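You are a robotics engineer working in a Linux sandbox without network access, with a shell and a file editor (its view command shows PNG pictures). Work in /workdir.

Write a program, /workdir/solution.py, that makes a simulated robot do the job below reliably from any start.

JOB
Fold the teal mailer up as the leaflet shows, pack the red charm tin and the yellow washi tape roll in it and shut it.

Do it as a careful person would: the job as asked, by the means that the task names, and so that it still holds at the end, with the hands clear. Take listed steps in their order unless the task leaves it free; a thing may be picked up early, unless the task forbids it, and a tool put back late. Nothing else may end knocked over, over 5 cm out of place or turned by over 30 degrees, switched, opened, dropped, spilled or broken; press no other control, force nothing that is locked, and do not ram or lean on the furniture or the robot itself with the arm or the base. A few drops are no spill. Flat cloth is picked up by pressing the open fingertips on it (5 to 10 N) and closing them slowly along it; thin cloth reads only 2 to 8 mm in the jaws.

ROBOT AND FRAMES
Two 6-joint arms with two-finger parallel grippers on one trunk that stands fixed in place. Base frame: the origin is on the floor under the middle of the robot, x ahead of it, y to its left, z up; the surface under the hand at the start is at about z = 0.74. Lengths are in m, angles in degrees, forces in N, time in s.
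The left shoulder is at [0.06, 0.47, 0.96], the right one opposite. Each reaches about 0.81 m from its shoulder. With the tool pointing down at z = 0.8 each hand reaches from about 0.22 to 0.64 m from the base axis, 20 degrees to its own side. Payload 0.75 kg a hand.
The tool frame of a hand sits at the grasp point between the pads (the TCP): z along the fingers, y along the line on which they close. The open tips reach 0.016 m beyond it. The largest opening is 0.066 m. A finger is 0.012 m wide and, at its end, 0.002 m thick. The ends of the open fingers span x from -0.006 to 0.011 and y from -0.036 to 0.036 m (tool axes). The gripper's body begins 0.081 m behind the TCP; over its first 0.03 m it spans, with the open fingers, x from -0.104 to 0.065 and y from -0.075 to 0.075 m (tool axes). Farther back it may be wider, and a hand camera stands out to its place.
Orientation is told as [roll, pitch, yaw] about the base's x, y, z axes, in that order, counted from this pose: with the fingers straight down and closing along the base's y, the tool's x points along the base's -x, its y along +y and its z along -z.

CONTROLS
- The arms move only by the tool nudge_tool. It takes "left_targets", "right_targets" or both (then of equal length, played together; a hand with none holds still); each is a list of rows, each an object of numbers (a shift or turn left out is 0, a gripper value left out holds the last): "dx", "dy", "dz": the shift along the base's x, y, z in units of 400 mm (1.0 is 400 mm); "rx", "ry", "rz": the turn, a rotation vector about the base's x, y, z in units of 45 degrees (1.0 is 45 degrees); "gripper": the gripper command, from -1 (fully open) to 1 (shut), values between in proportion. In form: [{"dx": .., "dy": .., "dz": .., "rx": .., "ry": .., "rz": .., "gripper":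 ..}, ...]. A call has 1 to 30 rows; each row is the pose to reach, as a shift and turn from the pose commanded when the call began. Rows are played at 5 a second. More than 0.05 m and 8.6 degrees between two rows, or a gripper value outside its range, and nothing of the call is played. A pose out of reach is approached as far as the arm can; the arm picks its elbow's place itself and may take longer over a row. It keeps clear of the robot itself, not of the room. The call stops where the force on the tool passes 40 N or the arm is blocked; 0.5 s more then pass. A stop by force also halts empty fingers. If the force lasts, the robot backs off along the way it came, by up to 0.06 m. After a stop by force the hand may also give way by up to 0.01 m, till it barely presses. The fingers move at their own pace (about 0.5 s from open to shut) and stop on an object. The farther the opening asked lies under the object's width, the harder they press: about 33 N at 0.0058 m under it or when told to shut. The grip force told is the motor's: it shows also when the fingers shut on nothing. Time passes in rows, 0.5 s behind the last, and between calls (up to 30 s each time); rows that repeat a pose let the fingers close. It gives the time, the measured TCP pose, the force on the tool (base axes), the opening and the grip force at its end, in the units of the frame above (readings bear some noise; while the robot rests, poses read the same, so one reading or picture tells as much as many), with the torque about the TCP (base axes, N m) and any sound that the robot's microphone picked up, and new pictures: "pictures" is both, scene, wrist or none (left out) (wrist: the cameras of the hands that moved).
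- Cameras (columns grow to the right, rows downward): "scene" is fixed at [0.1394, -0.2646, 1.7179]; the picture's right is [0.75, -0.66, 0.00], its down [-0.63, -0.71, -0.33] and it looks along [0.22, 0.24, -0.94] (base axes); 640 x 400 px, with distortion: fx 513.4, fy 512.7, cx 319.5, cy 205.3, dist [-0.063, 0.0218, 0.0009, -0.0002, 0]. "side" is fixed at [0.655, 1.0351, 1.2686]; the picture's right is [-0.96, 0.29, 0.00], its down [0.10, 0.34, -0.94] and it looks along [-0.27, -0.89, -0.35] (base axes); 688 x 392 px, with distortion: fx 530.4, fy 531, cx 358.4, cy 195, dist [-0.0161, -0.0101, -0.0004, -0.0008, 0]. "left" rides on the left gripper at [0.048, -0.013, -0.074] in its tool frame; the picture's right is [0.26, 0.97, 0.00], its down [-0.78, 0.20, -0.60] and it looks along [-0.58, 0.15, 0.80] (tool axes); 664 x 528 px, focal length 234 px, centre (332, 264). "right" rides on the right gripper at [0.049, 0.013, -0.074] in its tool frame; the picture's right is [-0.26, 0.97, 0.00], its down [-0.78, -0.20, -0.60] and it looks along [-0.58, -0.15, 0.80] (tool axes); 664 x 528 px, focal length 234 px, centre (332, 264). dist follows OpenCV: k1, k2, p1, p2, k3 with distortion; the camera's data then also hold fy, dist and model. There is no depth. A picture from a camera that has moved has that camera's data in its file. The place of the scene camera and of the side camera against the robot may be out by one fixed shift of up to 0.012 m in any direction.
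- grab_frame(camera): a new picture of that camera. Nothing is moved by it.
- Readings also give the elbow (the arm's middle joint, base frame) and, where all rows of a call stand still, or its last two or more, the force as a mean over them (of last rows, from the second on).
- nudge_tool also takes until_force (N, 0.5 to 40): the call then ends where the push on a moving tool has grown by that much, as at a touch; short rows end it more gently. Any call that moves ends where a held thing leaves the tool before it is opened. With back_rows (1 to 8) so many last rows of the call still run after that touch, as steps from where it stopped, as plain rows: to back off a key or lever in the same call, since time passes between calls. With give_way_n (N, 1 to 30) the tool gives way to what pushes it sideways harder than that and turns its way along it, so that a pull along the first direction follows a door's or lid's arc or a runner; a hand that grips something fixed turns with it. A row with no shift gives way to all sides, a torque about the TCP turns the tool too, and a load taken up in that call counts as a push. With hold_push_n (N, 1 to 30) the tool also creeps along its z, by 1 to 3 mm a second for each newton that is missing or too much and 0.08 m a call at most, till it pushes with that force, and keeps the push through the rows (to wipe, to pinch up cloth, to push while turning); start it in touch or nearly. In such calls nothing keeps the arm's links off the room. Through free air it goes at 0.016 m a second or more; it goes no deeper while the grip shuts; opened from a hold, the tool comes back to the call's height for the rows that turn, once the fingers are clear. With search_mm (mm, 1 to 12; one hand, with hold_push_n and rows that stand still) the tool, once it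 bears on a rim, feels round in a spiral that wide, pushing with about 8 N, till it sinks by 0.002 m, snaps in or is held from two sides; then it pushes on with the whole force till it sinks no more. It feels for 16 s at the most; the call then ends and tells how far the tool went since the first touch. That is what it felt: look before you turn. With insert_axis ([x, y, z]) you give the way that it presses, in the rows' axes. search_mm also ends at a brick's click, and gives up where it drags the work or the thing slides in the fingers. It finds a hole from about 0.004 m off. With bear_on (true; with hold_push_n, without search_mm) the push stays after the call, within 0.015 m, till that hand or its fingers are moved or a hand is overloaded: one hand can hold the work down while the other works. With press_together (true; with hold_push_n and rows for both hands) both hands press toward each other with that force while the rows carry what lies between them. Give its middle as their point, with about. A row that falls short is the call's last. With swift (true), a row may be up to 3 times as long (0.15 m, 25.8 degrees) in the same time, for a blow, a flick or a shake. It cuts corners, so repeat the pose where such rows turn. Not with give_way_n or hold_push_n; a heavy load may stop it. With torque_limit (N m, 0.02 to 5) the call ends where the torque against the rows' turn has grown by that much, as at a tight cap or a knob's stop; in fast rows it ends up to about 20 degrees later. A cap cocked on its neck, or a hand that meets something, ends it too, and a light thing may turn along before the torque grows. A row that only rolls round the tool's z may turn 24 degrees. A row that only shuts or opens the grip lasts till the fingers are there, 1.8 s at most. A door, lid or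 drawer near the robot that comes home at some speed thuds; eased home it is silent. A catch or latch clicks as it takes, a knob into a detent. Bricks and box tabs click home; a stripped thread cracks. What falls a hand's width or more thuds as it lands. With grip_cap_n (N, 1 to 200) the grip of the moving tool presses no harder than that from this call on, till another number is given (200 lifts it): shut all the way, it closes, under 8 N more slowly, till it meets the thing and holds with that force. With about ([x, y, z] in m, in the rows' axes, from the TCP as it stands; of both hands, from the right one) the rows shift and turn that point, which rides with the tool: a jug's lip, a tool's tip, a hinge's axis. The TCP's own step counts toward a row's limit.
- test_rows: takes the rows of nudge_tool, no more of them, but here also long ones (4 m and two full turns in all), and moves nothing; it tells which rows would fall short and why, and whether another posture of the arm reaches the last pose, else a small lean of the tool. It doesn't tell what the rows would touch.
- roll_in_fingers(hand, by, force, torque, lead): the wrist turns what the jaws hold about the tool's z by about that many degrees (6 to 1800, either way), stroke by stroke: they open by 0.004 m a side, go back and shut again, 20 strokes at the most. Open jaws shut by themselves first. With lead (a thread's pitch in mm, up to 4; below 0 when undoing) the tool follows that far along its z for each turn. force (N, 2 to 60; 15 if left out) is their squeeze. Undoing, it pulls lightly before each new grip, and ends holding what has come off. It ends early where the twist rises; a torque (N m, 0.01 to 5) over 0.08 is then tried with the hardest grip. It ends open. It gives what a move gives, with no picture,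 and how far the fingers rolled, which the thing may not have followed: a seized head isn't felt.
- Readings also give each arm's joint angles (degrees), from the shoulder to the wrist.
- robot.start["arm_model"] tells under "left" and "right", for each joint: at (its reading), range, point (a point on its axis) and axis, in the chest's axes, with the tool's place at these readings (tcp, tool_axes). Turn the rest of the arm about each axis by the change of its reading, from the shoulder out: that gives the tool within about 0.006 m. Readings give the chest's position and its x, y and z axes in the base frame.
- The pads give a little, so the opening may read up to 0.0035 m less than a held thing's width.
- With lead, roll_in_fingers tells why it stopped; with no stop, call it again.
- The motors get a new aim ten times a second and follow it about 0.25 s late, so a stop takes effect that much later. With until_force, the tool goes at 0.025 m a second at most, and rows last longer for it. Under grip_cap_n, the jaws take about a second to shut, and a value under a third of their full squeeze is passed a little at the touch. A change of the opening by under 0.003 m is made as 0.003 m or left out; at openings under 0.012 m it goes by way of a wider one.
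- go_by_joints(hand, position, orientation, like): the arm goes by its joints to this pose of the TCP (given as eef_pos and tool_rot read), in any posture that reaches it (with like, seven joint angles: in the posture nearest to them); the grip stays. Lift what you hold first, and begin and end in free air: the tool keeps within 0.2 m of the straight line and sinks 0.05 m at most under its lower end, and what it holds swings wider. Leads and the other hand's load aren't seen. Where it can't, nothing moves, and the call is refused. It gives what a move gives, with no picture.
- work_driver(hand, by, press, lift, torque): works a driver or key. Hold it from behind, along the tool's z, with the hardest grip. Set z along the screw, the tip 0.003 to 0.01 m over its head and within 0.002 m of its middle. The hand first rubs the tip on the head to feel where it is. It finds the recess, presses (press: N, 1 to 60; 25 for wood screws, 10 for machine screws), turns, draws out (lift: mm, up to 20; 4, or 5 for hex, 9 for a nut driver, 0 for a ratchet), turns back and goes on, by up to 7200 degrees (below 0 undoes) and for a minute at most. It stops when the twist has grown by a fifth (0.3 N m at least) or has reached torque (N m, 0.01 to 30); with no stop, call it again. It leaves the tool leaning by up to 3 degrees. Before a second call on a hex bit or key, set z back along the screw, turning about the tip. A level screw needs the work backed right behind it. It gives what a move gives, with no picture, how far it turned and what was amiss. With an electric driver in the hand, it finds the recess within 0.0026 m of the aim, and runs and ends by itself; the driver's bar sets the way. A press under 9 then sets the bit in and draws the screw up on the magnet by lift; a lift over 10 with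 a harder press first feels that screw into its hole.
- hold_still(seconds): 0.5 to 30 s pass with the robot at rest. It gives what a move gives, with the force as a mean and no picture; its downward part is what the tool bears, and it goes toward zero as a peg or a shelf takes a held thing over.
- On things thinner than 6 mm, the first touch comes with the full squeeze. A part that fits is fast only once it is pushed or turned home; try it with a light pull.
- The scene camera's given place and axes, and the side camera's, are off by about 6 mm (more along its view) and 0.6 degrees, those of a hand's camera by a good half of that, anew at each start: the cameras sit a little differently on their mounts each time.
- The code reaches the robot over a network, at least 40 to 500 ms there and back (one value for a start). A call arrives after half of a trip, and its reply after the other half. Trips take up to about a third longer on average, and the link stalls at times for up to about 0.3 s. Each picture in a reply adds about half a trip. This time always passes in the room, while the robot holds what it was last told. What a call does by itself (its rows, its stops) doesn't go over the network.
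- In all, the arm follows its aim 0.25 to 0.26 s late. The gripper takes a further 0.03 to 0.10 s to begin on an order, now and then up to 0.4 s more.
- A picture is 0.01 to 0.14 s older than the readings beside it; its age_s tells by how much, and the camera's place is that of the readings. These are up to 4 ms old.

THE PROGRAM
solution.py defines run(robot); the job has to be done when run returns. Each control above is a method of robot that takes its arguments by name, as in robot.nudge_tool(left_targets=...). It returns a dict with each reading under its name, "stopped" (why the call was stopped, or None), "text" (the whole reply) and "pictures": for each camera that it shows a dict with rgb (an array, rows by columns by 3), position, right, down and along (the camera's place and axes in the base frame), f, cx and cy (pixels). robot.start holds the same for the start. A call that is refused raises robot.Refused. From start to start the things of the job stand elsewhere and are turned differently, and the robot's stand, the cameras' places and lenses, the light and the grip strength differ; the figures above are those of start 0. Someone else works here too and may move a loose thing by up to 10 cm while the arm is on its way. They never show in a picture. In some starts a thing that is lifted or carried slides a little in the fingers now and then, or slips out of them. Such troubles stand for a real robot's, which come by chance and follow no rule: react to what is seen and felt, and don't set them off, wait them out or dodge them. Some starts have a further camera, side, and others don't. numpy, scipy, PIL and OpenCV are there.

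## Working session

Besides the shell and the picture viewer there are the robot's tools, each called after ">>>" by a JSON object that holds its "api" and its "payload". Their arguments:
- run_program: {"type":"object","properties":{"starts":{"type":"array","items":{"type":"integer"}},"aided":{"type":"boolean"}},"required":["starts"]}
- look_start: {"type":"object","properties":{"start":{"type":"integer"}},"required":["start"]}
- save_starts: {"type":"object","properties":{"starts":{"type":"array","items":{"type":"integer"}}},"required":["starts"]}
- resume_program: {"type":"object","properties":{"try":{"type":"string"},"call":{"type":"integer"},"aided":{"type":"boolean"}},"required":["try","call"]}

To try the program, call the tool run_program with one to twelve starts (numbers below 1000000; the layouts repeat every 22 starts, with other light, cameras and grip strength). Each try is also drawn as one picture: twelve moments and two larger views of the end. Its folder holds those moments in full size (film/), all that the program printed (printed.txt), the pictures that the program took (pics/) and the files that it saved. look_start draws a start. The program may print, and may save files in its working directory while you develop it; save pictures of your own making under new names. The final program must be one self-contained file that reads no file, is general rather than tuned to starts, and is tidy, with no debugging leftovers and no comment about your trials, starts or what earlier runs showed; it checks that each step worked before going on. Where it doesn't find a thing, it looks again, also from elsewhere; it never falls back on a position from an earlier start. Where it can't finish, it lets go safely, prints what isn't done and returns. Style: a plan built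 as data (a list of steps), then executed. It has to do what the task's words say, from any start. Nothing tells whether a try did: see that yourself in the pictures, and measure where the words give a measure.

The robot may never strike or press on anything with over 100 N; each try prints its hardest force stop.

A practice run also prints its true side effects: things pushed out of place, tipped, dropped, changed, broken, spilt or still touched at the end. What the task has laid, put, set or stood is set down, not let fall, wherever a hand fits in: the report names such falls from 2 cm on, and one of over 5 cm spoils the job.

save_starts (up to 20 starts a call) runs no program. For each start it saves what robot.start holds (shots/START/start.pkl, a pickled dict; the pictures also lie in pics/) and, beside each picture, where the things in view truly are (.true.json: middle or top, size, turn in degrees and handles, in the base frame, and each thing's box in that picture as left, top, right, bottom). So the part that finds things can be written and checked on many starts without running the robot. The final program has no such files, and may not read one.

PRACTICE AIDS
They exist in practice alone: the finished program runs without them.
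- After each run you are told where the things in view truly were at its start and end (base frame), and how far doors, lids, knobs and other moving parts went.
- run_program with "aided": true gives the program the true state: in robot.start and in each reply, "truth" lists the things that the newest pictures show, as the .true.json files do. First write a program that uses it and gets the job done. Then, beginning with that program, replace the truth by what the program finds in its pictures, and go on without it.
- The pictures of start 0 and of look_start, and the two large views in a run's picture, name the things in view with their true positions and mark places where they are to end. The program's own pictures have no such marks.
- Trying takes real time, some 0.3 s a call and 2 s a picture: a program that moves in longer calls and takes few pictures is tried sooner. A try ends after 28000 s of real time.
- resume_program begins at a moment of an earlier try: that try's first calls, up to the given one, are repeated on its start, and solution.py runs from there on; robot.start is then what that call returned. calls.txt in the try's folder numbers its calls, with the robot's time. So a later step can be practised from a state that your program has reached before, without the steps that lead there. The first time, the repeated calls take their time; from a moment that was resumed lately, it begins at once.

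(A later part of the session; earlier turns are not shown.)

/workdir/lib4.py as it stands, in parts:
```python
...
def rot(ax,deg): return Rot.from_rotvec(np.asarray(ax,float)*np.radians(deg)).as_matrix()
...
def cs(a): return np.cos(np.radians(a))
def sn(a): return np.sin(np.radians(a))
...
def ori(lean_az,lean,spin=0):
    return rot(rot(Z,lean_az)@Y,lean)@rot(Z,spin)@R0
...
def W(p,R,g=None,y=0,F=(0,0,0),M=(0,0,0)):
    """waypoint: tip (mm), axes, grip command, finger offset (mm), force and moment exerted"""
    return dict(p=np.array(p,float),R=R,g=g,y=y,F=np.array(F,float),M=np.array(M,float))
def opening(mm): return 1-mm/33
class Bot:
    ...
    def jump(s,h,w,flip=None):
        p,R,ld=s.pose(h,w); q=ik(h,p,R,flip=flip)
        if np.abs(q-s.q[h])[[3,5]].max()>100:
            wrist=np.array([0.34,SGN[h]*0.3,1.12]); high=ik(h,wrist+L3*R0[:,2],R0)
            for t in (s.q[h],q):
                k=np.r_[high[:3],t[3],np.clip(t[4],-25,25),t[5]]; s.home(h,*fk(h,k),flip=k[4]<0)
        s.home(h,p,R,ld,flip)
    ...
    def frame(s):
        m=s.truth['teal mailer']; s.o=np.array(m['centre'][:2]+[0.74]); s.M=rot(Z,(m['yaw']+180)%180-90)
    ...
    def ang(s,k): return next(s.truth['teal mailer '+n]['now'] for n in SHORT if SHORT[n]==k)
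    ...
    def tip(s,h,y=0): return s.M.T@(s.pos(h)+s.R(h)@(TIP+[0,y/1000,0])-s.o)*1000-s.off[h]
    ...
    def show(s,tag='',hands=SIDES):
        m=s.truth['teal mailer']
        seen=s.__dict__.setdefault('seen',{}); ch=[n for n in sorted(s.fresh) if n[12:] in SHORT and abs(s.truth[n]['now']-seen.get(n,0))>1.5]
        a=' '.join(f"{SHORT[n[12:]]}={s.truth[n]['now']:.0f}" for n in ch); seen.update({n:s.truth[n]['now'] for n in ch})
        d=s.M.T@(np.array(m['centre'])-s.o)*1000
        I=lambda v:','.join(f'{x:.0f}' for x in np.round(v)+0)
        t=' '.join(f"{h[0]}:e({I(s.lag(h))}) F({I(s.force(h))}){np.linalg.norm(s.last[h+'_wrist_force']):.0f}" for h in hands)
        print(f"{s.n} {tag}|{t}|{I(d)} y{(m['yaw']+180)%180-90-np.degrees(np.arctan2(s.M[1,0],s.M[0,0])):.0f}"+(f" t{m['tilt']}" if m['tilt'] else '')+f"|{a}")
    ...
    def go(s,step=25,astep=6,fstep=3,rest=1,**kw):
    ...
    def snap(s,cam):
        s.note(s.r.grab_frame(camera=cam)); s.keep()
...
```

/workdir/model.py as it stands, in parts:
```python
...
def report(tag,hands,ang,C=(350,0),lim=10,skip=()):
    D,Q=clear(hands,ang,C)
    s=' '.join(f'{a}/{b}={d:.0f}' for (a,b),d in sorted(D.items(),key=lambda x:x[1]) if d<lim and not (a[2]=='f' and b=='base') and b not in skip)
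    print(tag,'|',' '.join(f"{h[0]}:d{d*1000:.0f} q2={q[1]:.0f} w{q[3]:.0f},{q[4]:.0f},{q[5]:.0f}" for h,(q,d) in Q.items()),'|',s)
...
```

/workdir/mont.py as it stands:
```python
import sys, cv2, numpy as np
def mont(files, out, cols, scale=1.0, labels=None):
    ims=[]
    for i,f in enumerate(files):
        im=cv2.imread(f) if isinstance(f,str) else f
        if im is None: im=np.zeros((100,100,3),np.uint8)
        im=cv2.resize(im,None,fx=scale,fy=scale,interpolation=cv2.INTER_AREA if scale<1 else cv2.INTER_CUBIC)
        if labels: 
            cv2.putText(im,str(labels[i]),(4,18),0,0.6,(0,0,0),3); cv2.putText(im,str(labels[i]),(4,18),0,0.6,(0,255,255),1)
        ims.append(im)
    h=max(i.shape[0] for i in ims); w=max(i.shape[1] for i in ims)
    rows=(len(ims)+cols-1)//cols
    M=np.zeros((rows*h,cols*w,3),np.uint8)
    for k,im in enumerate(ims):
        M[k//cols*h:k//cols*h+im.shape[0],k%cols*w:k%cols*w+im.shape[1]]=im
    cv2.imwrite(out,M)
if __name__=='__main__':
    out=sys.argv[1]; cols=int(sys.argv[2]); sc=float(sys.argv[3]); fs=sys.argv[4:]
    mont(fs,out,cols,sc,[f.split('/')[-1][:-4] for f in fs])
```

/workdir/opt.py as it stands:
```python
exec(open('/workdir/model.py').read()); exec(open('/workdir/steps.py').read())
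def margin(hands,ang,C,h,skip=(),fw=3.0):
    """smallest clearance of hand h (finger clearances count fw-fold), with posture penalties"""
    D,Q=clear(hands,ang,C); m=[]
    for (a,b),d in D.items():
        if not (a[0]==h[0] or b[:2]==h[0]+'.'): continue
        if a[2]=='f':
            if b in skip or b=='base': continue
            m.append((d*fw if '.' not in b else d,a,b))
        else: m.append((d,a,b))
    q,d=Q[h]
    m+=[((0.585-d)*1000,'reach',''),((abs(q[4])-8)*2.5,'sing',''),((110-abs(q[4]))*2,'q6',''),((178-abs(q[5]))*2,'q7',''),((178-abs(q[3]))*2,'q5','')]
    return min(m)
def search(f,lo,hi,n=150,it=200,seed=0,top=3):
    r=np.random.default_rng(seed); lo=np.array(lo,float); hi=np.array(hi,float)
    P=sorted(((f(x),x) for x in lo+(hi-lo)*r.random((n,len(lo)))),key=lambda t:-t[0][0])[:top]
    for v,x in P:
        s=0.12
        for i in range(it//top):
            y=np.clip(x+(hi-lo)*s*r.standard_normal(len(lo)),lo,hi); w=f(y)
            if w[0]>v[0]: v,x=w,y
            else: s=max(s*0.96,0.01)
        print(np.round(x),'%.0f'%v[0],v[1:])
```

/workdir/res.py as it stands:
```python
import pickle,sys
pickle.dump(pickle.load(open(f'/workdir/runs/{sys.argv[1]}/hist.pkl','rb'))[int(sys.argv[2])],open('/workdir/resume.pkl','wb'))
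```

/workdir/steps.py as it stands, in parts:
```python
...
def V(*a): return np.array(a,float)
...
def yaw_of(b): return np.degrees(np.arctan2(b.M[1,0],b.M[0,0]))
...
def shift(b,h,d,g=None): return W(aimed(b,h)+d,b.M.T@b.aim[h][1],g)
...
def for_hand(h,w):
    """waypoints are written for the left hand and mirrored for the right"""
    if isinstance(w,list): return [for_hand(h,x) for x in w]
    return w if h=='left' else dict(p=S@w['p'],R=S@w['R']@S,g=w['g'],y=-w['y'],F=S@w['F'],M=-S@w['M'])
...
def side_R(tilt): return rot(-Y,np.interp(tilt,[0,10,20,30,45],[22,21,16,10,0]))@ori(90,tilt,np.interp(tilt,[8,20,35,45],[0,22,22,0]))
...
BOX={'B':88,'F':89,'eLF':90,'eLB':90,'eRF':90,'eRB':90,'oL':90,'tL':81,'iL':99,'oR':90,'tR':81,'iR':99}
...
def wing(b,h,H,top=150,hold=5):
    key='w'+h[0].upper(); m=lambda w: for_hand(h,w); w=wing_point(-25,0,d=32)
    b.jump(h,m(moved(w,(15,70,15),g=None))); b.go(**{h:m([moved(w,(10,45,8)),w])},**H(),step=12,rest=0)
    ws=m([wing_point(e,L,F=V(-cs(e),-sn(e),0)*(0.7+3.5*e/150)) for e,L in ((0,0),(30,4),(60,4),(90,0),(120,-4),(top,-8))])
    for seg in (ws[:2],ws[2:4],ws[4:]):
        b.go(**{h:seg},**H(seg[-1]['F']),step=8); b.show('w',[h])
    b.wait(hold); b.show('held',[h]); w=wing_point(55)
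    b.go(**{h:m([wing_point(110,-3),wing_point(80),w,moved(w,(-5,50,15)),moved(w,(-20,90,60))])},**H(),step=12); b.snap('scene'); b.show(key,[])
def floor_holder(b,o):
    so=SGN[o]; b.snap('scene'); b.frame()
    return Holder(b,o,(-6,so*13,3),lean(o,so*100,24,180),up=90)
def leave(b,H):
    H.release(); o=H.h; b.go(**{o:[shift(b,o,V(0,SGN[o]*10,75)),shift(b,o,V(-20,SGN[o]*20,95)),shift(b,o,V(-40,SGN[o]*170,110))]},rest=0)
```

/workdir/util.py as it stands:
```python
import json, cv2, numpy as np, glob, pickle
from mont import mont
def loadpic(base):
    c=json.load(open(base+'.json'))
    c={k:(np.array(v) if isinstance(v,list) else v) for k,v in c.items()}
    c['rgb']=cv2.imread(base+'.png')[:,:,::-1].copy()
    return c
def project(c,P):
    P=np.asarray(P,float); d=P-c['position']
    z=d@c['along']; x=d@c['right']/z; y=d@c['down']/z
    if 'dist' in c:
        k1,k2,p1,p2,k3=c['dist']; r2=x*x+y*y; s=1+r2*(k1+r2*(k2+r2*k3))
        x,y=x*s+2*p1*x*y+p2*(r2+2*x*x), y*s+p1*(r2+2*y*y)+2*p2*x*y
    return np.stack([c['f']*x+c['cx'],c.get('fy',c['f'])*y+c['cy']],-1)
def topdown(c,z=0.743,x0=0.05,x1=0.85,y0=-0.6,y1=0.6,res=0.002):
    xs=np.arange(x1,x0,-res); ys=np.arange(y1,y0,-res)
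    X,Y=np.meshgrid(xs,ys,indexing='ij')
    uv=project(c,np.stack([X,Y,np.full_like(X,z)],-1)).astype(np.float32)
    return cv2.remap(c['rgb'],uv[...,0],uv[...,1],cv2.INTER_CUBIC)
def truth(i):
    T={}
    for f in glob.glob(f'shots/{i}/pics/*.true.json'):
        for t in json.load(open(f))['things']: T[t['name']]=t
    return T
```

>>> {"api": "resume_program", "payload": {"try": "040_start19", "call": 219, "aided": true}}

```text
start 19: the program ran to its end; ended at 420 s after 5 calls; force stops 0; side effects: none; picture: runs/043_start19/film.png
truly, at the start (base frame, m): teal mailer middle [0.351, 0.036, 0.741], turned -95.0 degrees; red charm tin middle [0.399, -0.3, 0.749], turned -104.0 degrees; teal mailer inside top [0.355, 0.035, 0.743], turned -95.0 degrees; yellow washi tape roll middle [0.412, 0.369, 0.748], turned -105.0 degrees; teal mailer left wall top middle [0.363, 0.186, 0.741], turned to 0.0 degrees (shut 90.0, open 0.0); teal mailer left inner wall middle [0.366, 0.218, 0.741], turned to 0.0 degrees (shut 90.0, open 0.0); teal mailer left outer wall middle [0.361, 0.153, 0.741], turned to -0.0 degrees (shut 90.0, open 0.0); teal mailer left back ear middle [0.444, 0.138, 0.741], turned to 0.0 degrees (shut 90.0, open 0.0); teal mailer left front ear middle [0.275, 0.152, 0.741], turned to -0.0 degrees (shut 90.0, open 0.0); teal mailer left lid wing middle [0.53, 0.12, 0.741], turned to 0.0 degrees (shut 90.0, open 0.0); teal mailer back wall middle [0.437, 0.029, 0.741], turned to -0.0 degrees (shut 90.0, open 0.0); teal mailer front wall middle [0.265, 0.043, 0.741], turned to 0.0 degrees (shut 90.0, open 0.0); teal mailer right wall top middle [0.338, -0.115, 0.741], turned to 0.0 degrees (shut 90.0, open 0.0);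 teal mailer right inner wall middle [0.336, -0.147, 0.741], turned to 0.0 degrees (shut 90.0, open 0.0); teal mailer right outer wall middle [0.341, -0.082, 0.741], turned to -0.0 degrees (shut 90.0, open 0.0); teal mailer right front ear middle [0.257, -0.067, 0.741], turned to -0.0 degrees (shut 90.0, open 0.0)
truly, at the end (base frame, m): teal mailer middle [0.413, 0.007, 0.741], turned -79.0 degrees; red charm tin middle [0.399, -0.3, 0.749], turned -104.0 degrees; teal mailer inside top [0.417, 0.007, 0.743], turned -79.0 degrees; yellow washi tape roll middle [0.412, 0.369, 0.748], turned -105.0 degrees; teal mailer left lid wing middle [0.451, 0.115, 0.856], turned to 1.2 degrees (shut 90.0, open 0.0); teal mailer left wall top middle [0.396, 0.09, 0.801], turned to 80.5 degrees (shut 90.0, open 0.0); teal mailer right wall top middle [0.43, -0.077, 0.8], turned to 92.5 degrees (shut 90.0, open 0.0); teal mailer right lid wing middle [0.49, -0.079, 0.856], turned to 0.9 degrees (shut 90.0, open 0.0); teal mailer left outer wall middle [0.396, 0.093, 0.771], turned to 89.6 degrees (shut 90.0, open 0.0); teal mailer left inner wall middle [0.397, 0.086, 0.773], turned to 98.7 degrees (shut 90.0, open 0.0); teal mailer left front ear middle [0.365, 0.084, 0.77], turned to 89.5 degrees (shut 90.0, open 0.0); teal mailer left back ear middle [0.428, 0.096, 0.77], turned to 89.5 degrees (shut 90.0, open 0.0); teal mailer right outer wall middle [0.43, -0.08, 0.771], turned to 89.5 degrees (shut 90.0, open 0.0); teal mailer right front ear middle [0.398, -0.083, 0.77], turned to 89.5 degrees (shut 90.0, open 0.0); teal mailer right inner wall middle [0.429, -0.073, 0.771], turned to 86.8 degrees (shut 90.0, open 0.0); teal mailer right back ear middle [0.461, -0.071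, 0.77], turned to 89.5 degrees (shut 90.0, open 0.0)
truly, parts that move: teal mailer left wall top turns from 90 (shut) to 0 (open) degrees: 0 at the start, 0 to 80.5 on the way, 80.5 at the end; teal mailer left inner wall turns from 90 (shut) to 0 (open) degrees: 0 at the start, 0 to 98.8 on the way, 98.7 at the end; teal mailer left outer wall turns from 90 (shut) to 0 (open) degrees: -0 at the start, -0 to 89.6 on the way, 89.6 at the end; teal mailer left back ear turns from 90 (shut) to 0 (open) degrees: 0 at the start, 0 to 89.5 on the way, 89.5 at the end; teal mailer left front ear turns from 90 (shut) to 0 (open) degrees: -0 at the start, -0 to 89.5 on the way, 89.5 at the end; teal mailer left lid wing turns from 90 (shut) to 0 (open) degrees: 0 at the start, 0 to 1.3 on the way, 1.2 at the end; teal mailer back wall turns from 90 (shut) to 0 (open) degrees: -0 at the start, -0 to 88 on the way, 87.9 at the end; teal mailer front wall turns from 90 (shut) to 0 (open) degrees: 0 at the start, 0 to 88.9 on the way, 88.9 at the end
  ! heard: click, click
220 z63.2|r:e(-1,-2,5) F(4,3,-17)38|0,0,1 y0|F=88 iL=99 oL=90 tL=80 eRB=90 eRF=90 iR=87 oR=90 tR=93
93.4 87.0
93.6 86.7
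92.5 86.8
```

```bash
cd /workdir
cat > e31.py <<'EOF'
def run(robot):
    b=Bot(robot); H=floor_holder(b,'left'); wing(b,'right',H); leave(b,H); b.snap('scene'); b.show('end')
EOF
cat lib4.py steps.py e31.py > solution.py; python3 res.py 043_start19 224
```

```text
(no output)
```

>>> {"api": "resume_program", "payload": {"try": "043_start19", "call": 224, "aided": true}}

```text
start 19: the program crashed; ended at 425 s after 5 calls; force stops 0; side effects: swap box is still touched; picture: runs/044_start19/film.png
truly, at the start (base frame, m): teal mailer middle [0.351, 0.036, 0.741], turned -95.0 degrees; red charm tin middle [0.399, -0.3, 0.749], turned -104.0 degrees; teal mailer inside top [0.355, 0.035, 0.743], turned -95.0 degrees; yellow washi tape roll middle [0.412, 0.369, 0.748], turned -105.0 degrees; teal mailer left wall top middle [0.363, 0.186, 0.741], turned to 0.0 degrees (shut 90.0, open 0.0); teal mailer left inner wall middle [0.366, 0.218, 0.741], turned to 0.0 degrees (shut 90.0, open 0.0); teal mailer left outer wall middle [0.361, 0.153, 0.741], turned to -0.0 degrees (shut 90.0, open 0.0); teal mailer left back ear middle [0.444, 0.138, 0.741], turned to 0.0 degrees (shut 90.0, open 0.0); teal mailer left front ear middle [0.275, 0.152, 0.741], turned to -0.0 degrees (shut 90.0, open 0.0); teal mailer left lid wing middle [0.53, 0.12, 0.741], turned to 0.0 degrees (shut 90.0, open 0.0); teal mailer back wall middle [0.437, 0.029, 0.741], turned to -0.0 degrees (shut 90.0, open 0.0); teal mailer front wall middle [0.265, 0.043, 0.741], turned to 0.0 degrees (shut 90.0, open 0.0); teal mailer right wall top middle [0.338, -0.115, 0.741], turned to 0.0 degrees (shut 90.0, open 0.0); teal mailer right inner wall middle [0.336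, -0.147, 0.741], turned to 0.0 degrees (shut 90.0, open 0.0); teal mailer right outer wall middle [0.341, -0.082, 0.741], turned to -0.0 degrees (shut 90.0, open 0.0); teal mailer right front ear middle [0.257, -0.067, 0.741], turned to -0.0 degrees (shut 90.0, open 0.0)
truly, at the end (base frame, m): teal mailer middle [0.414, 0.005, 0.741], turned -79.0 degrees; red charm tin middle [0.399, -0.3, 0.749], turned -104.0 degrees; teal mailer inside top [0.418, 0.006, 0.743], turned -79.0 degrees; yellow washi tape roll middle [0.412, 0.369, 0.748], turned -105.0 degrees; teal mailer front wall middle [0.358, -0.006, 0.771], turned to 89.2 degrees (shut 90.0, open 0.0); teal mailer left inner wall middle [0.398, 0.085, 0.773], turned to 98.7 degrees (shut 90.0, open 0.0); teal mailer left outer wall middle [0.397, 0.092, 0.771], turned to 89.6 degrees (shut 90.0, open 0.0); teal mailer back wall middle [0.47, 0.017, 0.771], turned to 89.1 degrees (shut 90.0, open 0.0); teal mailer left back ear middle [0.429, 0.095, 0.77], turned to 89.5 degrees (shut 90.0, open 0.0); teal mailer left wall top middle [0.397, 0.089, 0.801], turned to 80.5 degrees (shut 90.0, open 0.0); teal mailer right inner wall middle [0.43, -0.074, 0.771], turned to 86.8 degrees (shut 90.0, open 0.0); teal mailer right wall top middle [0.431, -0.078, 0.8], turned to 92.5 degrees (shut 90.0, open 0.0); teal mailer right lid wing middle [0.491, -0.08, 0.856], turned to 0.9 degrees (shut 90.0, open 0.0); teal mailer right front ear middle [0.4, -0.084, 0.77], turned to 89.5 degrees (shut 90.0, open 0.0); teal mailer right outer wall middle [0.432, -0.081, 0.771], turned to 89.5 degrees (shut 90.0, open 0.0); teal mailer right back ear middle [0.462, -0.072, 0.77], turned to 89.5 degrees (shut 90.0, open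 0.0)
truly, parts that move: teal mailer left wall top turns from 90 (shut) to 0 (open) degrees: 0 at the start, 0 to 80.5 on the way, 80.5 at the end; teal mailer left inner wall turns from 90 (shut) to 0 (open) degrees: 0 at the start, 0 to 98.7 on the way, 98.7 at the end; teal mailer left outer wall turns from 90 (shut) to 0 (open) degrees: -0 at the start, -0 to 89.6 on the way, 89.6 at the end; teal mailer left back ear turns from 90 (shut) to 0 (open) degrees: 0 at the start, 0 to 89.5 on the way, 89.5 at the end; teal mailer left front ear turns from 90 (shut) to 0 (open) degrees: -0 at the start, -0 to -0 on the way, -0 at the end; teal mailer left lid wing turns from 90 (shut) to 0 (open) degrees: 0 at the start, 0 to 1.2 on the way, 1.2 at the end; teal mailer back wall turns from 90 (shut) to 0 (open) degrees: -0 at the start, -0 to 89.1 on the way, 89.1 at the end; teal mailer front wall turns from 90 (shut) to 0 (open) degrees: 0 at the start, 0 to 89.2 on the way, 89.2 at the end
Traceback (most recent call last):
  File "solution.py", line 357, in run
    b=Bot(robot); H=floor_holder(b,'left'); wing(b,'right',H); leave(b,H); b.snap('scene'); b.show('end')
                                            ~~~~^^^^^^^^^^^^^
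  File "solution.py", line 345, in wing
    b.jump(h,m(moved(w,(15,70,15),g=None))); b.go(**{h:m([moved(w,(10,45,8)),w])},**H(),step=12,rest=0)
    ~~~~~~^^^^^^^^^^^^^^^^^^^^^^^^^^^^^^^^^
  File "solution.py", line 84, in jump
    s.home(h,p,R,ld,flip)
    ~~~~~~^^^^^^^^^^^^^^^
  File "solution.py", line 72, in home
    s.note(s.r.go_by_joints(hand=h,position=list(map(float,pc)),orientation=rpy.tolist(),like=np.insert(q,2,0).tolist()))
           ~~~~~~~~~~~~~~~~^^^^^^^^^^^^^^^^^^^^^^^^^^^^^^^^^^^^^^^^^^^^^^^^^^^^^^^^^^^^^^^^^^^^^^^^^^^^^^^^^^^^^^^^^^^^^
Refused: it found no way there; nothing moved
```

```bash
cd /workdir && cat >> steps.py <<'EOF'
def carry(b,h,x,y,yaw):
    m=lambda w: for_hand(h,w); b.snap('scene'); b.frame(); R=side_R(0); b.off[h][:]=0
    b.jump(h,m(W((-25,85,100),R))); b.go(**{h:m([W((-18,85,80),R,opening(34)),W((-5,85,38),R,opening(34))])},step=12)
    w=m(W((-5,85,38),R,1)); b.go(**{h:[w]*3}); A=rot(Z,yaw-yaw_of(b)); d=b.M.T@(V(x,y,0.74)-b.o)*1000
    b.go(**{h:W(A@w['p']+d,A@w['R'],1)},step=12,astep=3); b.go(**{h:[shift(b,h,0*Z,opening(30))]*3}); b.go(**{h:[shift(b,h,V(-15,0,55)),shift(b,h,V(-30,SGN[h]*90,75))]})
    b.snap('scene'); b.frame(); print('at',b.o[:2]*1000,yaw_of(b))
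EOF
cat > e31.py <<'EOF'
def run(robot):
    b=Bot(robot); carry(b,'right',0.37,0,0); H=floor_holder(b,'left'); wing(b,'right',H); leave(b,H); b.snap('scene'); b.show('end')
EOF
cat lib4.py steps.py e31.py > solution.py; python3 res.py 043_start19 224
```

```text
(no output)
```

>>> {"api": "resume_program", "payload": {"try": "043_start19", "call": 224, "aided": true}}

```text
start 19: the program ran to its end; ended at 462 s after 23 calls; force stops 0; side effects: none; picture: runs/045_start19/film.png
truly, at the start (base frame, m): teal mailer middle [0.351, 0.036, 0.741], turned -95.0 degrees; red charm tin middle [0.399, -0.3, 0.749], turned -104.0 degrees; teal mailer inside top [0.355, 0.035, 0.743], turned -95.0 degrees; yellow washi tape roll middle [0.412, 0.369, 0.748], turned -105.0 degrees; teal mailer left wall top middle [0.363, 0.186, 0.741], turned to 0.0 degrees (shut 90.0, open 0.0); teal mailer left inner wall middle [0.366, 0.218, 0.741], turned to 0.0 degrees (shut 90.0, open 0.0); teal mailer left outer wall middle [0.361, 0.153, 0.741], turned to -0.0 degrees (shut 90.0, open 0.0); teal mailer left back ear middle [0.444, 0.138, 0.741], turned to 0.0 degrees (shut 90.0, open 0.0); teal mailer left front ear middle [0.275, 0.152, 0.741], turned to -0.0 degrees (shut 90.0, open 0.0); teal mailer left lid wing middle [0.53, 0.12, 0.741], turned to 0.0 degrees (shut 90.0, open 0.0); teal mailer back wall middle [0.437, 0.029, 0.741], turned to -0.0 degrees (shut 90.0, open 0.0); teal mailer front wall middle [0.265, 0.043, 0.741], turned to 0.0 degrees (shut 90.0, open 0.0); teal mailer right wall top middle [0.338, -0.115, 0.741], turned to 0.0 degrees (shut 90.0, open 0.0); teal mailer right inner wall middle [0.336, -0.147, 0.741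], turned to 0.0 degrees (shut 90.0, open 0.0); teal mailer right outer wall middle [0.341, -0.082, 0.741], turned to -0.0 degrees (shut 90.0, open 0.0); teal mailer right front ear middle [0.257, -0.067, 0.741], turned to -0.0 degrees (shut 90.0, open 0.0)
truly, at the end (base frame, m): teal mailer middle [0.368, 0.001, 0.741], turned -89.0 degrees; red charm tin middle [0.399, -0.3, 0.749], turned -104.0 degrees; teal mailer inside top [0.372, 0.001, 0.743], turned -89.0 degrees; yellow washi tape roll middle [0.412, 0.369, 0.748], turned -105.0 degrees; teal mailer right lid wing middle [0.408, -0.077, 0.857], turned to 85.2 degrees (shut 90.0, open 0.0); teal mailer left wall top middle [0.366, 0.086, 0.801], turned to 80.5 degrees (shut 90.0, open 0.0); teal mailer left lid wing middle [0.425, 0.101, 0.856], turned to 1.2 degrees (shut 90.0, open 0.0); teal mailer right wall top middle [0.37, -0.084, 0.8], turned to 91.6 degrees (shut 90.0, open 0.0); teal mailer left front ear middle [0.335, 0.086, 0.77], turned to 89.5 degrees (shut 90.0, open 0.0); teal mailer left outer wall middle [0.366, 0.09, 0.771], turned to 89.6 degrees (shut 90.0, open 0.0); teal mailer left inner wall middle [0.366, 0.083, 0.773], turned to 98.7 degrees (shut 90.0, open 0.0); teal mailer right outer wall middle [0.37, -0.087, 0.771], turned to 89.5 degrees (shut 90.0, open 0.0); teal mailer right back ear middle [0.402, -0.083, 0.77], turned to 89.5 degrees (shut 90.0, open 0.0); teal mailer right inner wall middle [0.37, -0.08, 0.771], turned to 87.7 degrees (shut 90.0, open 0.0); teal mailer right front ear middle [0.338, -0.085, 0.77], turned to 89.5 degrees (shut 90.0, open 0.0); teal mailer lid middle [0.428, 0.002, 0.855], turned to -1.5 degrees (shut 90.0, open 0.0)
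truly, parts that move: teal mailer left wall top turns from 90 (shut) to 0 (open) degrees: 0 at the start, 0 to 80.5 on the way, 80.5 at the end; teal mailer left inner wall turns from 90 (shut) to 0 (open) degrees: 0 at the start, 0 to 98.7 on the way, 98.7 at the end; teal mailer left outer wall turns from 90 (shut) to 0 (open) degrees: -0 at the start, -0 to 89.6 on the way, 89.6 at the end; teal mailer left back ear turns from 90 (shut) to 0 (open) degrees: 0 at the start, 0 to 89.5 on the way, 89.5 at the end; teal mailer left front ear turns from 90 (shut) to 0 (open) degrees: -0 at the start, -0 to 89.5 on the way, 89.5 at the end; teal mailer left lid wing turns from 90 (shut) to 0 (open) degrees: 0 at the start, 0 to 1.2 on the way, 1.2 at the end; teal mailer back wall turns from 90 (shut) to 0 (open) degrees: -0 at the start, -0 to 91.3 on the way, 89.1 at the end; teal mailer front wall turns from 90 (shut) to 0 (open) degrees: 0 at the start, 0 to 89.4 on the way, 89.4 at the end
at [367.   2.] 1.0
239 w|r:e(4,-3,2) F(-1,2,-1)13|1,-1,1 y0|B=91 F=89 eLB=90 iL=99 oL=90 tL=80 eRB=90 eRF=90 iR=88 wR=23 oR=90 tR=92
240 w|r:e(0,0,2) F(0,3,-2)10|1,-1,1 y0|wR=89
241 w|r:e(3,-1,3) F(3,2,-2)8|1,-1,1 y0|B=88 Lid=-3 wR=146
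242 held|r:e(3,-2,4) F(2,1,-1)6|1,-1,1 y0|
244 wR||1,-1,1 y0|
247 end|l:e(1,-1,0) F(1,-1,0)8 r:e(0,0,0) F(1,1,-2)8|1,-1,1 y0|wR=85
```

```bash
cd /workdir && cat > e32.py <<'EOF'
def run(robot):
    b=Bot(robot); h='left'; m=lambda w: for_hand(h,w); R=side_R(0); b.frame(); b.off[h][:]=0
    b.jump(h,W((-20,85,100),R))
    for v in (83,81,79):
        b.go(**{h:m([W((-10,v,75),R,1),W((-10,v,68),R,1)])},rest=2)
        b.go(**{h:m(W((-10,v,61),R,1,F=-Z*11))},step=4,rest=3); b.show(f'v{v} z{b.tip(h)[2]:.1f}',[h]); b.snap('scene'); print(b.ang('tL'),b.ang('iL'))
        b.go(**{h:m(W((-10,v,75),R,1))},rest=0)
    b.go(**{h:m([W((-10,85,80),R,1),W((-20,170,110),R,1)])},rest=0); b.snap('scene'); print(b.ang('tL'),b.ang('iL'))
EOF
cat lib4.py steps.py e32.py > solution.py; python3 res.py 045_start19 247
```

```text
(no output)
```

>>> {"api": "resume_program", "payload": {"try": "045_start19", "call": 247, "aided": true}}

```text
start 19: the program ran to its end; ended at 482 s after 17 calls; force stops 0; side effects: none; picture: runs/046_start19/film.png
truly, at the start (base frame, m): teal mailer middle [0.351, 0.036, 0.741], turned -95.0 degrees; red charm tin middle [0.399, -0.3, 0.749], turned -104.0 degrees; teal mailer inside top [0.355, 0.035, 0.743], turned -95.0 degrees; yellow washi tape roll middle [0.412, 0.369, 0.748], turned -105.0 degrees; teal mailer left wall top middle [0.363, 0.186, 0.741], turned to 0.0 degrees (shut 90.0, open 0.0); teal mailer left inner wall middle [0.366, 0.218, 0.741], turned to 0.0 degrees (shut 90.0, open 0.0); teal mailer left outer wall middle [0.361, 0.153, 0.741], turned to -0.0 degrees (shut 90.0, open 0.0); teal mailer left back ear middle [0.444, 0.138, 0.741], turned to 0.0 degrees (shut 90.0, open 0.0); teal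 mailer left front ear middle [0.275, 0.152, 0.741], turned to -0.0 degrees (shut 90.0, open 0.0); teal mailer left lid wing middle [0.53, 0.12, 0.741], turned to 0.0 degrees (shut 90.0, open 0.0); teal mailer back wall middle [0.437, 0.029, 0.741], turned to -0.0 degrees (shut 90.0, open 0.0); teal mailer front wall middle [0.265, 0.043, 0.741], turned to 0.0 degrees (shut 90.0, open 0.0); teal mailer right wall top middle [0.338, -0.115, 0.741], turned to 0.0 degrees (shut 90.0, open 0.0); teal mailer right inner wall middle [0.336, -0.147, 0.741], turned to 0.0 degrees (shut 90.0, open 0.0); teal mailer right outer wall middle [0.341, -0.082, 0.741], turned to -0.0 degrees (shut 90.0, open 0.0); teal mailer right front ear middle [0.257, -0.067, 0.741], turned to -0.0 degrees (shut 90.0, open 0.0)
truly, at the end (base frame, m): teal mailer middle [0.368, 0.0, 0.741], turned -88.0 degrees; red charm tin middle [0.399, -0.3, 0.749], turned -104.0 degrees; teal mailer inside top [0.372, 0.001, 0.743], turned -88.0 degrees; yellow washi tape roll middle [0.412, 0.369, 0.748], turned -105.0 degrees; teal mailer left lid wing middle [0.424, 0.101, 0.856], turned to 1.2 degrees (shut 90.0, open 0.0); teal mailer left wall top middle [0.366, 0.086, 0.801], turned to 82.2 degrees (shut 90.0, open 0.0); teal mailer right lid wing middle [0.408, -0.077, 0.857], turned to 85.1 degrees (shut 90.0, open 0.0); teal mailer left outer wall middle [0.365, 0.089, 0.771], turned to 89.6 degrees (shut 90.0, open 0.0); teal mailer left front ear middle [0.334, 0.085, 0.77], turned to 89.5 degrees (shut 90.0, open 0.0); teal mailer left inner wall middle [0.366, 0.082, 0.772], turned to 97.0 degrees (shut 90.0, open 0.0); teal mailer right wall top middle [0.371, -0.085, 0.8], turned to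 91.6 degrees (shut 90.0, open 0.0); teal mailer right outer wall middle [0.371, -0.088, 0.771], turned to 89.5 degrees (shut 90.0, open 0.0); teal mailer right back ear middle [0.402, -0.084, 0.77], turned to 89.5 degrees (shut 90.0, open 0.0); teal mailer right inner wall middle [0.37, -0.081, 0.771], turned to 87.7 degrees (shut 90.0, open 0.0); teal mailer right front ear middle [0.339, -0.086, 0.77], turned to 89.5 degrees (shut 90.0, open 0.0); teal mailer lid middle [0.427, 0.002, 0.855], turned to -1.2 degrees (shut 90.0, open 0.0)
truly, parts that move: teal mailer left wall top turns from 90 (shut) to 0 (open) degrees: 0 at the start, 0 to 82.2 on the way, 82.2 at the end; teal mailer left inner wall turns from 90 (shut) to 0 (open) degrees: 0 at the start, 0 to 98.7 on the way, 97 at the end; teal mailer left outer wall turns from 90 (shut) to 0 (open) degrees: -0 at the start, -0 to 90.5 on the way, 89.6 at the end; teal mailer left back ear turns from 90 (shut) to 0 (open) degrees: 0 at the start, 0 to 90.1 on the way, 89.5 at the end; teal mailer left front ear turns from 90 (shut) to 0 (open) degrees: -0 at the start, -0 to 89.5 on the way, 89.5 at the end; teal mailer left lid wing turns from 90 (shut) to 0 (open) degrees: 0 at the start, 0 to 1.2 on the way, 1.2 at the end; teal mailer back wall turns from 90 (shut) to 0 (open) degrees: -0 at the start, -0 to 91.3 on the way, 89.3 at the end; teal mailer front wall turns from 90 (shut) to 0 (open) degrees: 0 at the start, 0 to 89.4 on the way, 89.4 at the end
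252 v83 z47.1|l:e(-2,9,-14) F(-2,1,-1)7|0,-1,1 y0|B=89 F=89 eLB=90 iL=98 oL=90 tL=81 eRB=90 wR=85 oR=90 tR=92
81.0 98.2
256 v81 z62.0|l:e(0,1,1) F(1,-1,-13)25|0,-1,1 y0|
81.1 98.2
260 v79 z63.8|l:e(0,0,3) F(2,-2,-17)25|0,-1,1 y1|
81.9 97.3
82.2 97.0
```

```bash
cd /workdir && sed -i 's/for v in (83,81,79)/for v in (77.5,76,74.5)/' e32.py && cat lib4.py steps.py e32.py > solution.py; python3 res.py 046_start19 264
```

```text
(no output)
```

>>> {"api": "resume_program", "payload": {"try": "046_start19", "call": 264, "aided": true}}

```text
start 19: the program ran to its end; ended at 498 s after 15 calls; force stops 0; side effects: none; picture: runs/047_start19/film.png
truly, at the start (base frame, m): teal mailer middle [0.351, 0.036, 0.741], turned -95.0 degrees; red charm tin middle [0.399, -0.3, 0.749], turned -104.0 degrees; teal mailer inside top [0.355, 0.035, 0.743], turned -95.0 degrees; yellow washi tape roll middle [0.412, 0.369, 0.748], turned -105.0 degrees; teal mailer left wall top middle [0.363, 0.186, 0.741], turned to 0.0 degrees (shut 90.0, open 0.0); teal mailer left inner wall middle [0.366, 0.218, 0.741], turned to 0.0 degrees (shut 90.0, open 0.0); teal mailer left outer wall middle [0.361, 0.153, 0.741], turned to -0.0 degrees (shut 90.0, open 0.0); teal mailer left back ear middle [0.444, 0.138, 0.741], turned to 0.0 degrees (shut 90.0, open 0.0); teal mailer left front ear middle [0.275, 0.152, 0.741], turned to -0.0 degrees (shut 90.0, open 0.0); teal mailer left lid wing middle [0.53, 0.12, 0.741], turned to 0.0 degrees (shut 90.0, open 0.0); teal mailer back wall middle [0.437, 0.029, 0.741], turned to -0.0 degrees (shut 90.0, open 0.0); teal mailer front wall middle [0.265, 0.043, 0.741], turned to 0.0 degrees (shut 90.0, open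 0.0); teal mailer right wall top middle [0.338, -0.115, 0.741], turned to 0.0 degrees (shut 90.0, open 0.0); teal mailer right inner wall middle [0.336, -0.147, 0.741], turned to 0.0 degrees (shut 90.0, open 0.0); teal mailer right outer wall middle [0.341, -0.082, 0.741], turned to -0.0 degrees (shut 90.0, open 0.0); teal mailer right front ear middle [0.257, -0.067, 0.741], turned to -0.0 degrees (shut 90.0, open 0.0)
truly, at the end (base frame, m): teal mailer middle [0.367, 0.003, 0.741], turned -88.0 degrees; red charm tin middle [0.399, -0.3, 0.749], turned -104.0 degrees; teal mailer inside top [0.371, 0.003, 0.743], turned -88.0 degrees; yellow washi tape roll middle [0.412, 0.369, 0.748], turned -105.0 degrees; teal mailer left lid wing middle [0.422, 0.103, 0.856], turned to 1.2 degrees (shut 90.0, open 0.0); teal mailer left wall top middle [0.364, 0.088, 0.8], turned to 92.9 degrees (shut 90.0, open 0.0); teal mailer left outer wall middle [0.364, 0.091, 0.771], turned to 89.5 degrees (shut 90.0, open 0.0); teal mailer left front ear middle [0.333, 0.087, 0.77], turned to 89.5 degrees (shut 90.0, open 0.0); teal mailer right lid wing middle [0.407, -0.075, 0.857], turned to 85.1 degrees (shut 90.0, open 0.0); teal mailer left inner wall middle [0.364, 0.084, 0.771], turned to 86.4 degrees (shut 90.0, open 0.0); teal mailer right wall top middle [0.37, -0.082, 0.8], turned to 91.6 degrees (shut 90.0, open 0.0); teal mailer right outer wall middle [0.37, -0.086, 0.771], turned to 89.5 degrees (shut 90.0, open 0.0); teal mailer right back ear middle [0.401, -0.081, 0.77], turned to 89.5 degrees (shut 90.0, open 0.0); teal mailer right inner wall middle [0.369, -0.079, 0.771], turned to 87.7 degrees (shut 90.0, open 0.0); teal mailer right front ear middle [0.338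, -0.083, 0.77], turned to 89.5 degrees (shut 90.0, open 0.0); teal mailer lid middle [0.426, 0.005, 0.855], turned to -1.1 degrees (shut 90.0, open 0.0)
truly, parts that move: teal mailer left wall top turns from 90 (shut) to 0 (open) degrees: 0 at the start, 0 to 94.2 on the way, 92.9 at the end; teal mailer left inner wall turns from 90 (shut) to 0 (open) degrees: 0 at the start, 0 to 98.7 on the way, 86.4 at the end; teal mailer left outer wall turns from 90 (shut) to 0 (open) degrees: -0 at the start, -0 to 90.5 on the way, 89.5 at the end; teal mailer left back ear turns from 90 (shut) to 0 (open) degrees: 0 at the start, 0 to 0 on the way, 0 at the end; teal mailer left front ear turns from 90 (shut) to 0 (open) degrees: -0 at the start, -0 to 90.1 on the way, 89.5 at the end; teal mailer left lid wing turns from 90 (shut) to 0 (open) degrees: 0 at the start, 0 to 1.2 on the way, 1.2 at the end; teal mailer back wall turns from 90 (shut) to 0 (open) degrees: -0 at the start, -0 to 89.3 on the way, 89.3 at the end; teal mailer front wall turns from 90 (shut) to 0 (open) degrees: 0 at the start, 0 to 89.5 on the way, 89.5 at the end
267 v77.5 z63.2|l:e(0,0,2) F(1,-1,-18)24|0,0,1 y0|B=89 F=89 eLF=90 iL=87 oL=90 tL=94 wR=85 oR=90 tR=92
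93.7 86.7
271 v76 z63.0|l:e(1,1,2) F(0,-1,-14)26|0,2,1 y0|
94.1 86.3
275 v74.5 z61.0|l:e(0,1,0) F(0,0,-15)23|0,2,1 y0|iR=88
94.2 86.3
92.9 86.4
```

```bash
cd /workdir
cat >> steps.py <<'EOF'
def tuck_point(L,T,s,off=0): return V(56.5,0,60.5)+rot(-Y,L)@(Z*109.8+rot(-Y,T)@V(off,0,s))
def tuck_grip(L,T,g,psi=25,s=25,v=52,**k):
    A=rot(-Y,L+T); z=-A@V(0,cs(psi),sn(psi)); x=A@V(0,sn(psi),-cs(psi))
    return W(tuck_point(L,T,s)+Y*v,np.c_[x,np.cross(z,x),z],g,**k)
EOF
cat > t.py <<'EOF'
exec(open('/workdir/opt.py').read())
for psi in (25,40):
  for L,T in ((0,0),(-5,30),(-10,60),(-15,90),(-18,115)):
    report(f'{psi} {L} {T}',{'left':tuck_grip(L,T,1,psi)},{**BOX,'Lid':L+2,'T':T},(370,0),lim=14,skip=('T',))
  report('open',{'left':tuck_grip(-5,70,opening(30),psi)},{**BOX,'Lid':-3,'T':70},(370,0),lim=14,skip=('T',))
EOF
python3 t.py
```

```text
25 0 0 | l:d435 q2=26 w85,51,-117 | 
25 -5 30 | l:d399 q2=22 w103,42,-155 | 
25 -10 60 | l:d371 q2=23 w129,43,159 | 
25 -15 90 | l:d360 q2=29 w147,56,121 | 
25 -18 115 | l:d367 q2=38 w-29,-70,-84 | l.f-/Lid=14
open | l:d350 q2=25 w144,50,133 | 
40 0 0 | l:d461 q2=24 w59,47,-91 | 
40 -5 30 | l:d410 q2=18 w77,25,-127 | 
40 -10 60 | l:d367 q2=18 w149,23,147 | 
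40 -15 90 | l:d346 q2=26 w-5,-48,-76 | 
40 -18 115 | l:d355 q2=38 w-3,-72,-94 | l.f+/Lid=14 l.f-/Lid=14
open | l:d341 q2=20 w-7,-38,-66 | 
```

```bash
cd /workdir && sed -i 's/x=A@V(0,sn(psi),-cs(psi))/x=-A@V(0,sn(psi),-cs(psi))/' steps.py && cat > t.py <<'EOF'
exec(open('/workdir/opt.py').read())
for psi in (20,30):
  for L,T in ((0,0),(-3,30),(-6,60),(-9,90),(-12,110)):
    report(f'{psi} {L} {T}',{'left':tuck_grip(L,T,1,psi,27)},{**BOX,'Lid':L+2,'T':T},(370,0),lim=14,skip=('T',))
  report('open',{'left':tuck_grip(-3,65,opening(30),psi,27)},{**BOX,'Lid':-1,'T':65},(370,0),lim=14,skip=('T',))
for L,T,t in ((0,65,15),(20,78,20),(35,86,25),(50,102,35),(58,114,42),(66,114,45),(74,104,45)):
  B=W(tuck_point(L,T,26,2),ori(180,t),opening(36)); hands={'left':B}
  if L>30: hands['right']=W((64,0,48),ori(-20,14),opening(40))
  report(f'close {L} {B["p"]}',hands,{**BOX,'Lid':L+2,'T':T,'wL':90,'wR':90},(370,0),lim=14)
EOF
python3 t.py
```

```text
20 0 0 | l:d428 q2=27 w92,54,56 | 
20 -3 30 | l:d393 q2=24 w109,48,17 | 
20 -6 60 | l:d367 q2=25 w129,51,-27 | 
20 -9 90 | l:d359 q2=31 w142,62,-64 | 
20 -12 110 | l:d368 q2=37 w144,71,-82 | l.f+/wL=7 l.f+/Lid=13
open | l:d357 q2=26 w135,54,-39 | 
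30 0 0 | l:d441 q2=25 w77,49,71 | 
30 -3 30 | l:d394 q2=20 w101,35,27 | 
30 -6 60 | l:d356 q2=21 w140,39,-33 | 
30 -9 90 | l:d343 q2=29 w-21,-58,108 | 
30 -12 110 | l:d353 q2=37 w-19,-72,91 | 
open | l:d344 q2=22 w150,44,-48 | 
close 0 [ 33.8   0.  183.1] | l:d578 q2=44 w-13,82,59 | l.f-/T=-1 l.f+/T=-1
close 20 [ -7.1   0.  162. ] | l:d544 q2=37 w-19,71,69 | l.f+/T=0 l.f-/T=0
close 35 [-29.8   0.  138.8] | l:d520 q2=35 w-26,64,78 r:d622 q2=75 w13,99,48 | r.f-/B=-1 r.f+/B=-0 r.f-/Lid=-0 r.f+/Lid=-0 l.f+/T=1 l.f-/T=1 r.cam/Lid=11
close 50 [-41.6   0.  109.1] | l:d497 q2=36 w-40,58,93 r:d622 q2=75 w13,99,48 | r.f-/B=-1 r.f+/B=-0 r.f-/Lid=-0 r.f+/Lid=-0 l.f+/T=1 l.f-/T=1
close 58 [-42.2   0.   93.2] | l:d488 q2=39 w-51,57,104 r:d622 q2=75 w13,99,48 | r.f-/B=-1 r.f+/B=-0 r.f-/Lid=-0 r.f+/Lid=-0 l.f+/T=0 l.f-/T=0 l.f+/Lid=10 l.f-/Lid=10
close 66 [-45.8   0.   79.2] | l:d484 q2=40 w-55,57,110 r:d622 q2=75 w13,99,48 | r.f-/B=-1 r.f+/B=-0 r.f-/Lid=-0 r.f+/Lid=-0 l.f+/T=-0 l.f-/T=-0 l.f+/Lid=8 l.f-/Lid=8
close 74 [-52.    0.   64.9] | l:d482 q2=42 w-56,56,112 r:d622 q2=75 w13,99,48 | r.f-/B=-1 r.f+/B=-0 r.f-/Lid=-0 r.f+/Lid=-0 l.f+/T=0 l.f-/T=0 l.f+/F=1 l.f-/F=1 l.f-/Lid=8 l.f+/Lid=8
```

```bash
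cd /workdir && python3 - <<'EOF'
from util import *
s=pickle.load(open('shots/19/start.pkl','rb')); am=s['arm_model']['left']
print([j['range'] for j in am['joints']] if 'joints' in am else am)
for i in range(22):
    T=truth(i); m=T['teal mailer']; a=T.get('red charm tin'); t=T.get('yellow washi tape roll')
    f=lambda x: (x['centre'][:2],x['yaw']) if x else None
    print(i,f(m),f(a),f(t),'side' in pickle.load(open(f'shots/{i}/start.pkl','rb'))['pictures'])
print(a,t)
EOF
```

```text
{'at': [42.47, 15.06, 0.0, 84.65, -0.03, 81.16, 42.28], 'range': [[-175.0, 175.0], [-104.0, 70.0], [0.0, 0.0], [2.0, 178.0], [-175.0, 175.0], [-105.0, 126.0], [-175.0, 175.0]], 'point': [[0.06, 0.47, -0.0481], [0.06, 0.47, 0.0], [0.06, 0.47, 0.0], [0.1599, 0.3786, 0.2742], [0.3053, 0.2455, 0.2405], [0.378, 0.1789, 0.2237], [0.3769, 0.18, 0.1189]], 'axis': [[0.0, 0.0, -1.0], [0.6751, 0.7377, 0.0], [0.0, 0.0, 0.0], [0.6751, 0.7377, 0.0], [-0.7271, 0.6655, 0.1686], [0.6752, 0.7376, 0.0005], [0.0108, -0.0105, 0.9999]], 'slides': [False, False, False, False, False, False, False], 'tcp': [0.376, 0.181, 0.0239], 'tool_axes': [[-0.9999, 0.0024, 0.01], [0.0026, 0.9999, 0.0105], [-0.01, 0.0105, -0.9999]]}
0 ([0.265, -0.062], -81.0) ([0.362, -0.361], -57.0) ([0.327, 0.247], -96.0) True
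1 ([0.331, -0.11], -109.0) ([0.384, -0.396], -102.0) ([0.359, 0.201], -106.0) True
2 ([0.383, -0.106], -102.0) ([0.483, -0.411], -72.0) ([0.436, 0.234], -87.0) True
3 ([0.296, 0.088], -108.0) ([0.403, -0.215], -123.0) ([0.453, 0.402], -103.0) True
4 ([0.344, 0.051], -91.0) ([0.48, -0.298], -87.0) ([0.433, 0.339], -84.0) True
5 ([0.373, 0.094], -82.0) ([0.394, -0.19], -86.0) ([0.438, 0.4], -90.0) True
6 ([0.287, 0.017], -77.0) ([0.33, -0.334], -71.0) ([0.386, 0.318], -104.0) True
7 ([0.342, 0.126], -76.0) ([0.443, -0.246], -110.0) ([0.406, 0.43], -112.0) True
8 ([0.37, 0.025], -124.0) ([0.499, -0.333], -75.0) ([0.47, 0.308], -102.0) True
9 ([0.344, -0.039], -98.0) ([0.428, -0.336], -58.0) ([0.489, 0.257], -97.0) True
10 ([0.367, 0.106], -78.0) ([0.417, -0.236], -77.0) ([0.453, 0.436], -82.0) True
11 ([0.306, -0.002], -63.0) ([0.401, -0.335], -73.0) ([0.399, 0.307], -106.0) True
12 ([0.35, -0.04], -82.0) ([0.463, -0.404], -70.0) ([0.433, 0.264], -112.0) True
13 ([0.254, -0.015], -82.0) ([0.33, -0.334], -64.0) ([0.33, 0.298], -88.0) True
14 ([0.339, 0.015], -92.0) ([0.441, -0.289], -128.0) ([0.452, 0.327], -77.0) True
15 ([0.265, -0.03], -79.0) ([0.351, -0.346], -56.0) ([0.336, 0.278], -79.0) True
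16 ([0.349, 0.088], -80.0) ([0.438, -0.181], -80.0) ([0.427, 0.418], -81.0) True
17 ([0.31, -0.105], -86.0) ([0.399, -0.434], -114.0) ([0.414, 0.204], -90.0) True
18 ([0.248, 0.009], -98.0) ([0.378, -0.346], -76.0) ([0.347, 0.338], -62.0) True
19 ([0.351, 0.036], -95.0) ([0.399, -0.3], -104.0) ([0.412, 0.369], -105.0) True
20 ([0.298, -0.004], -97.0) ([0.331, -0.314], -78.0) ([0.397, 0.328], -63.0) True
21 ([0.249, -0.054], -106.0) ([0.372, -0.353], -59.0) ([0.368, 0.278], -88.0) True
{'name': 'red charm tin', 'centre': [0.372, -0.353, 0.749], 'size': [0.072, 0.048, 0.018], 'yaw': -59.0, 'tilt': 0, 'foot_top_z': [0.74, 0.758]} {'name': 'yellow washi tape roll', 'centre': [0.368, 0.278, 0.748], 'size': [0.049, 0.049, 0.016], 'yaw': -88.0, 'tilt': 0, 'foot_top_z': [0.74, 0.756], 'box': [465, 185, 509, 223]}
```

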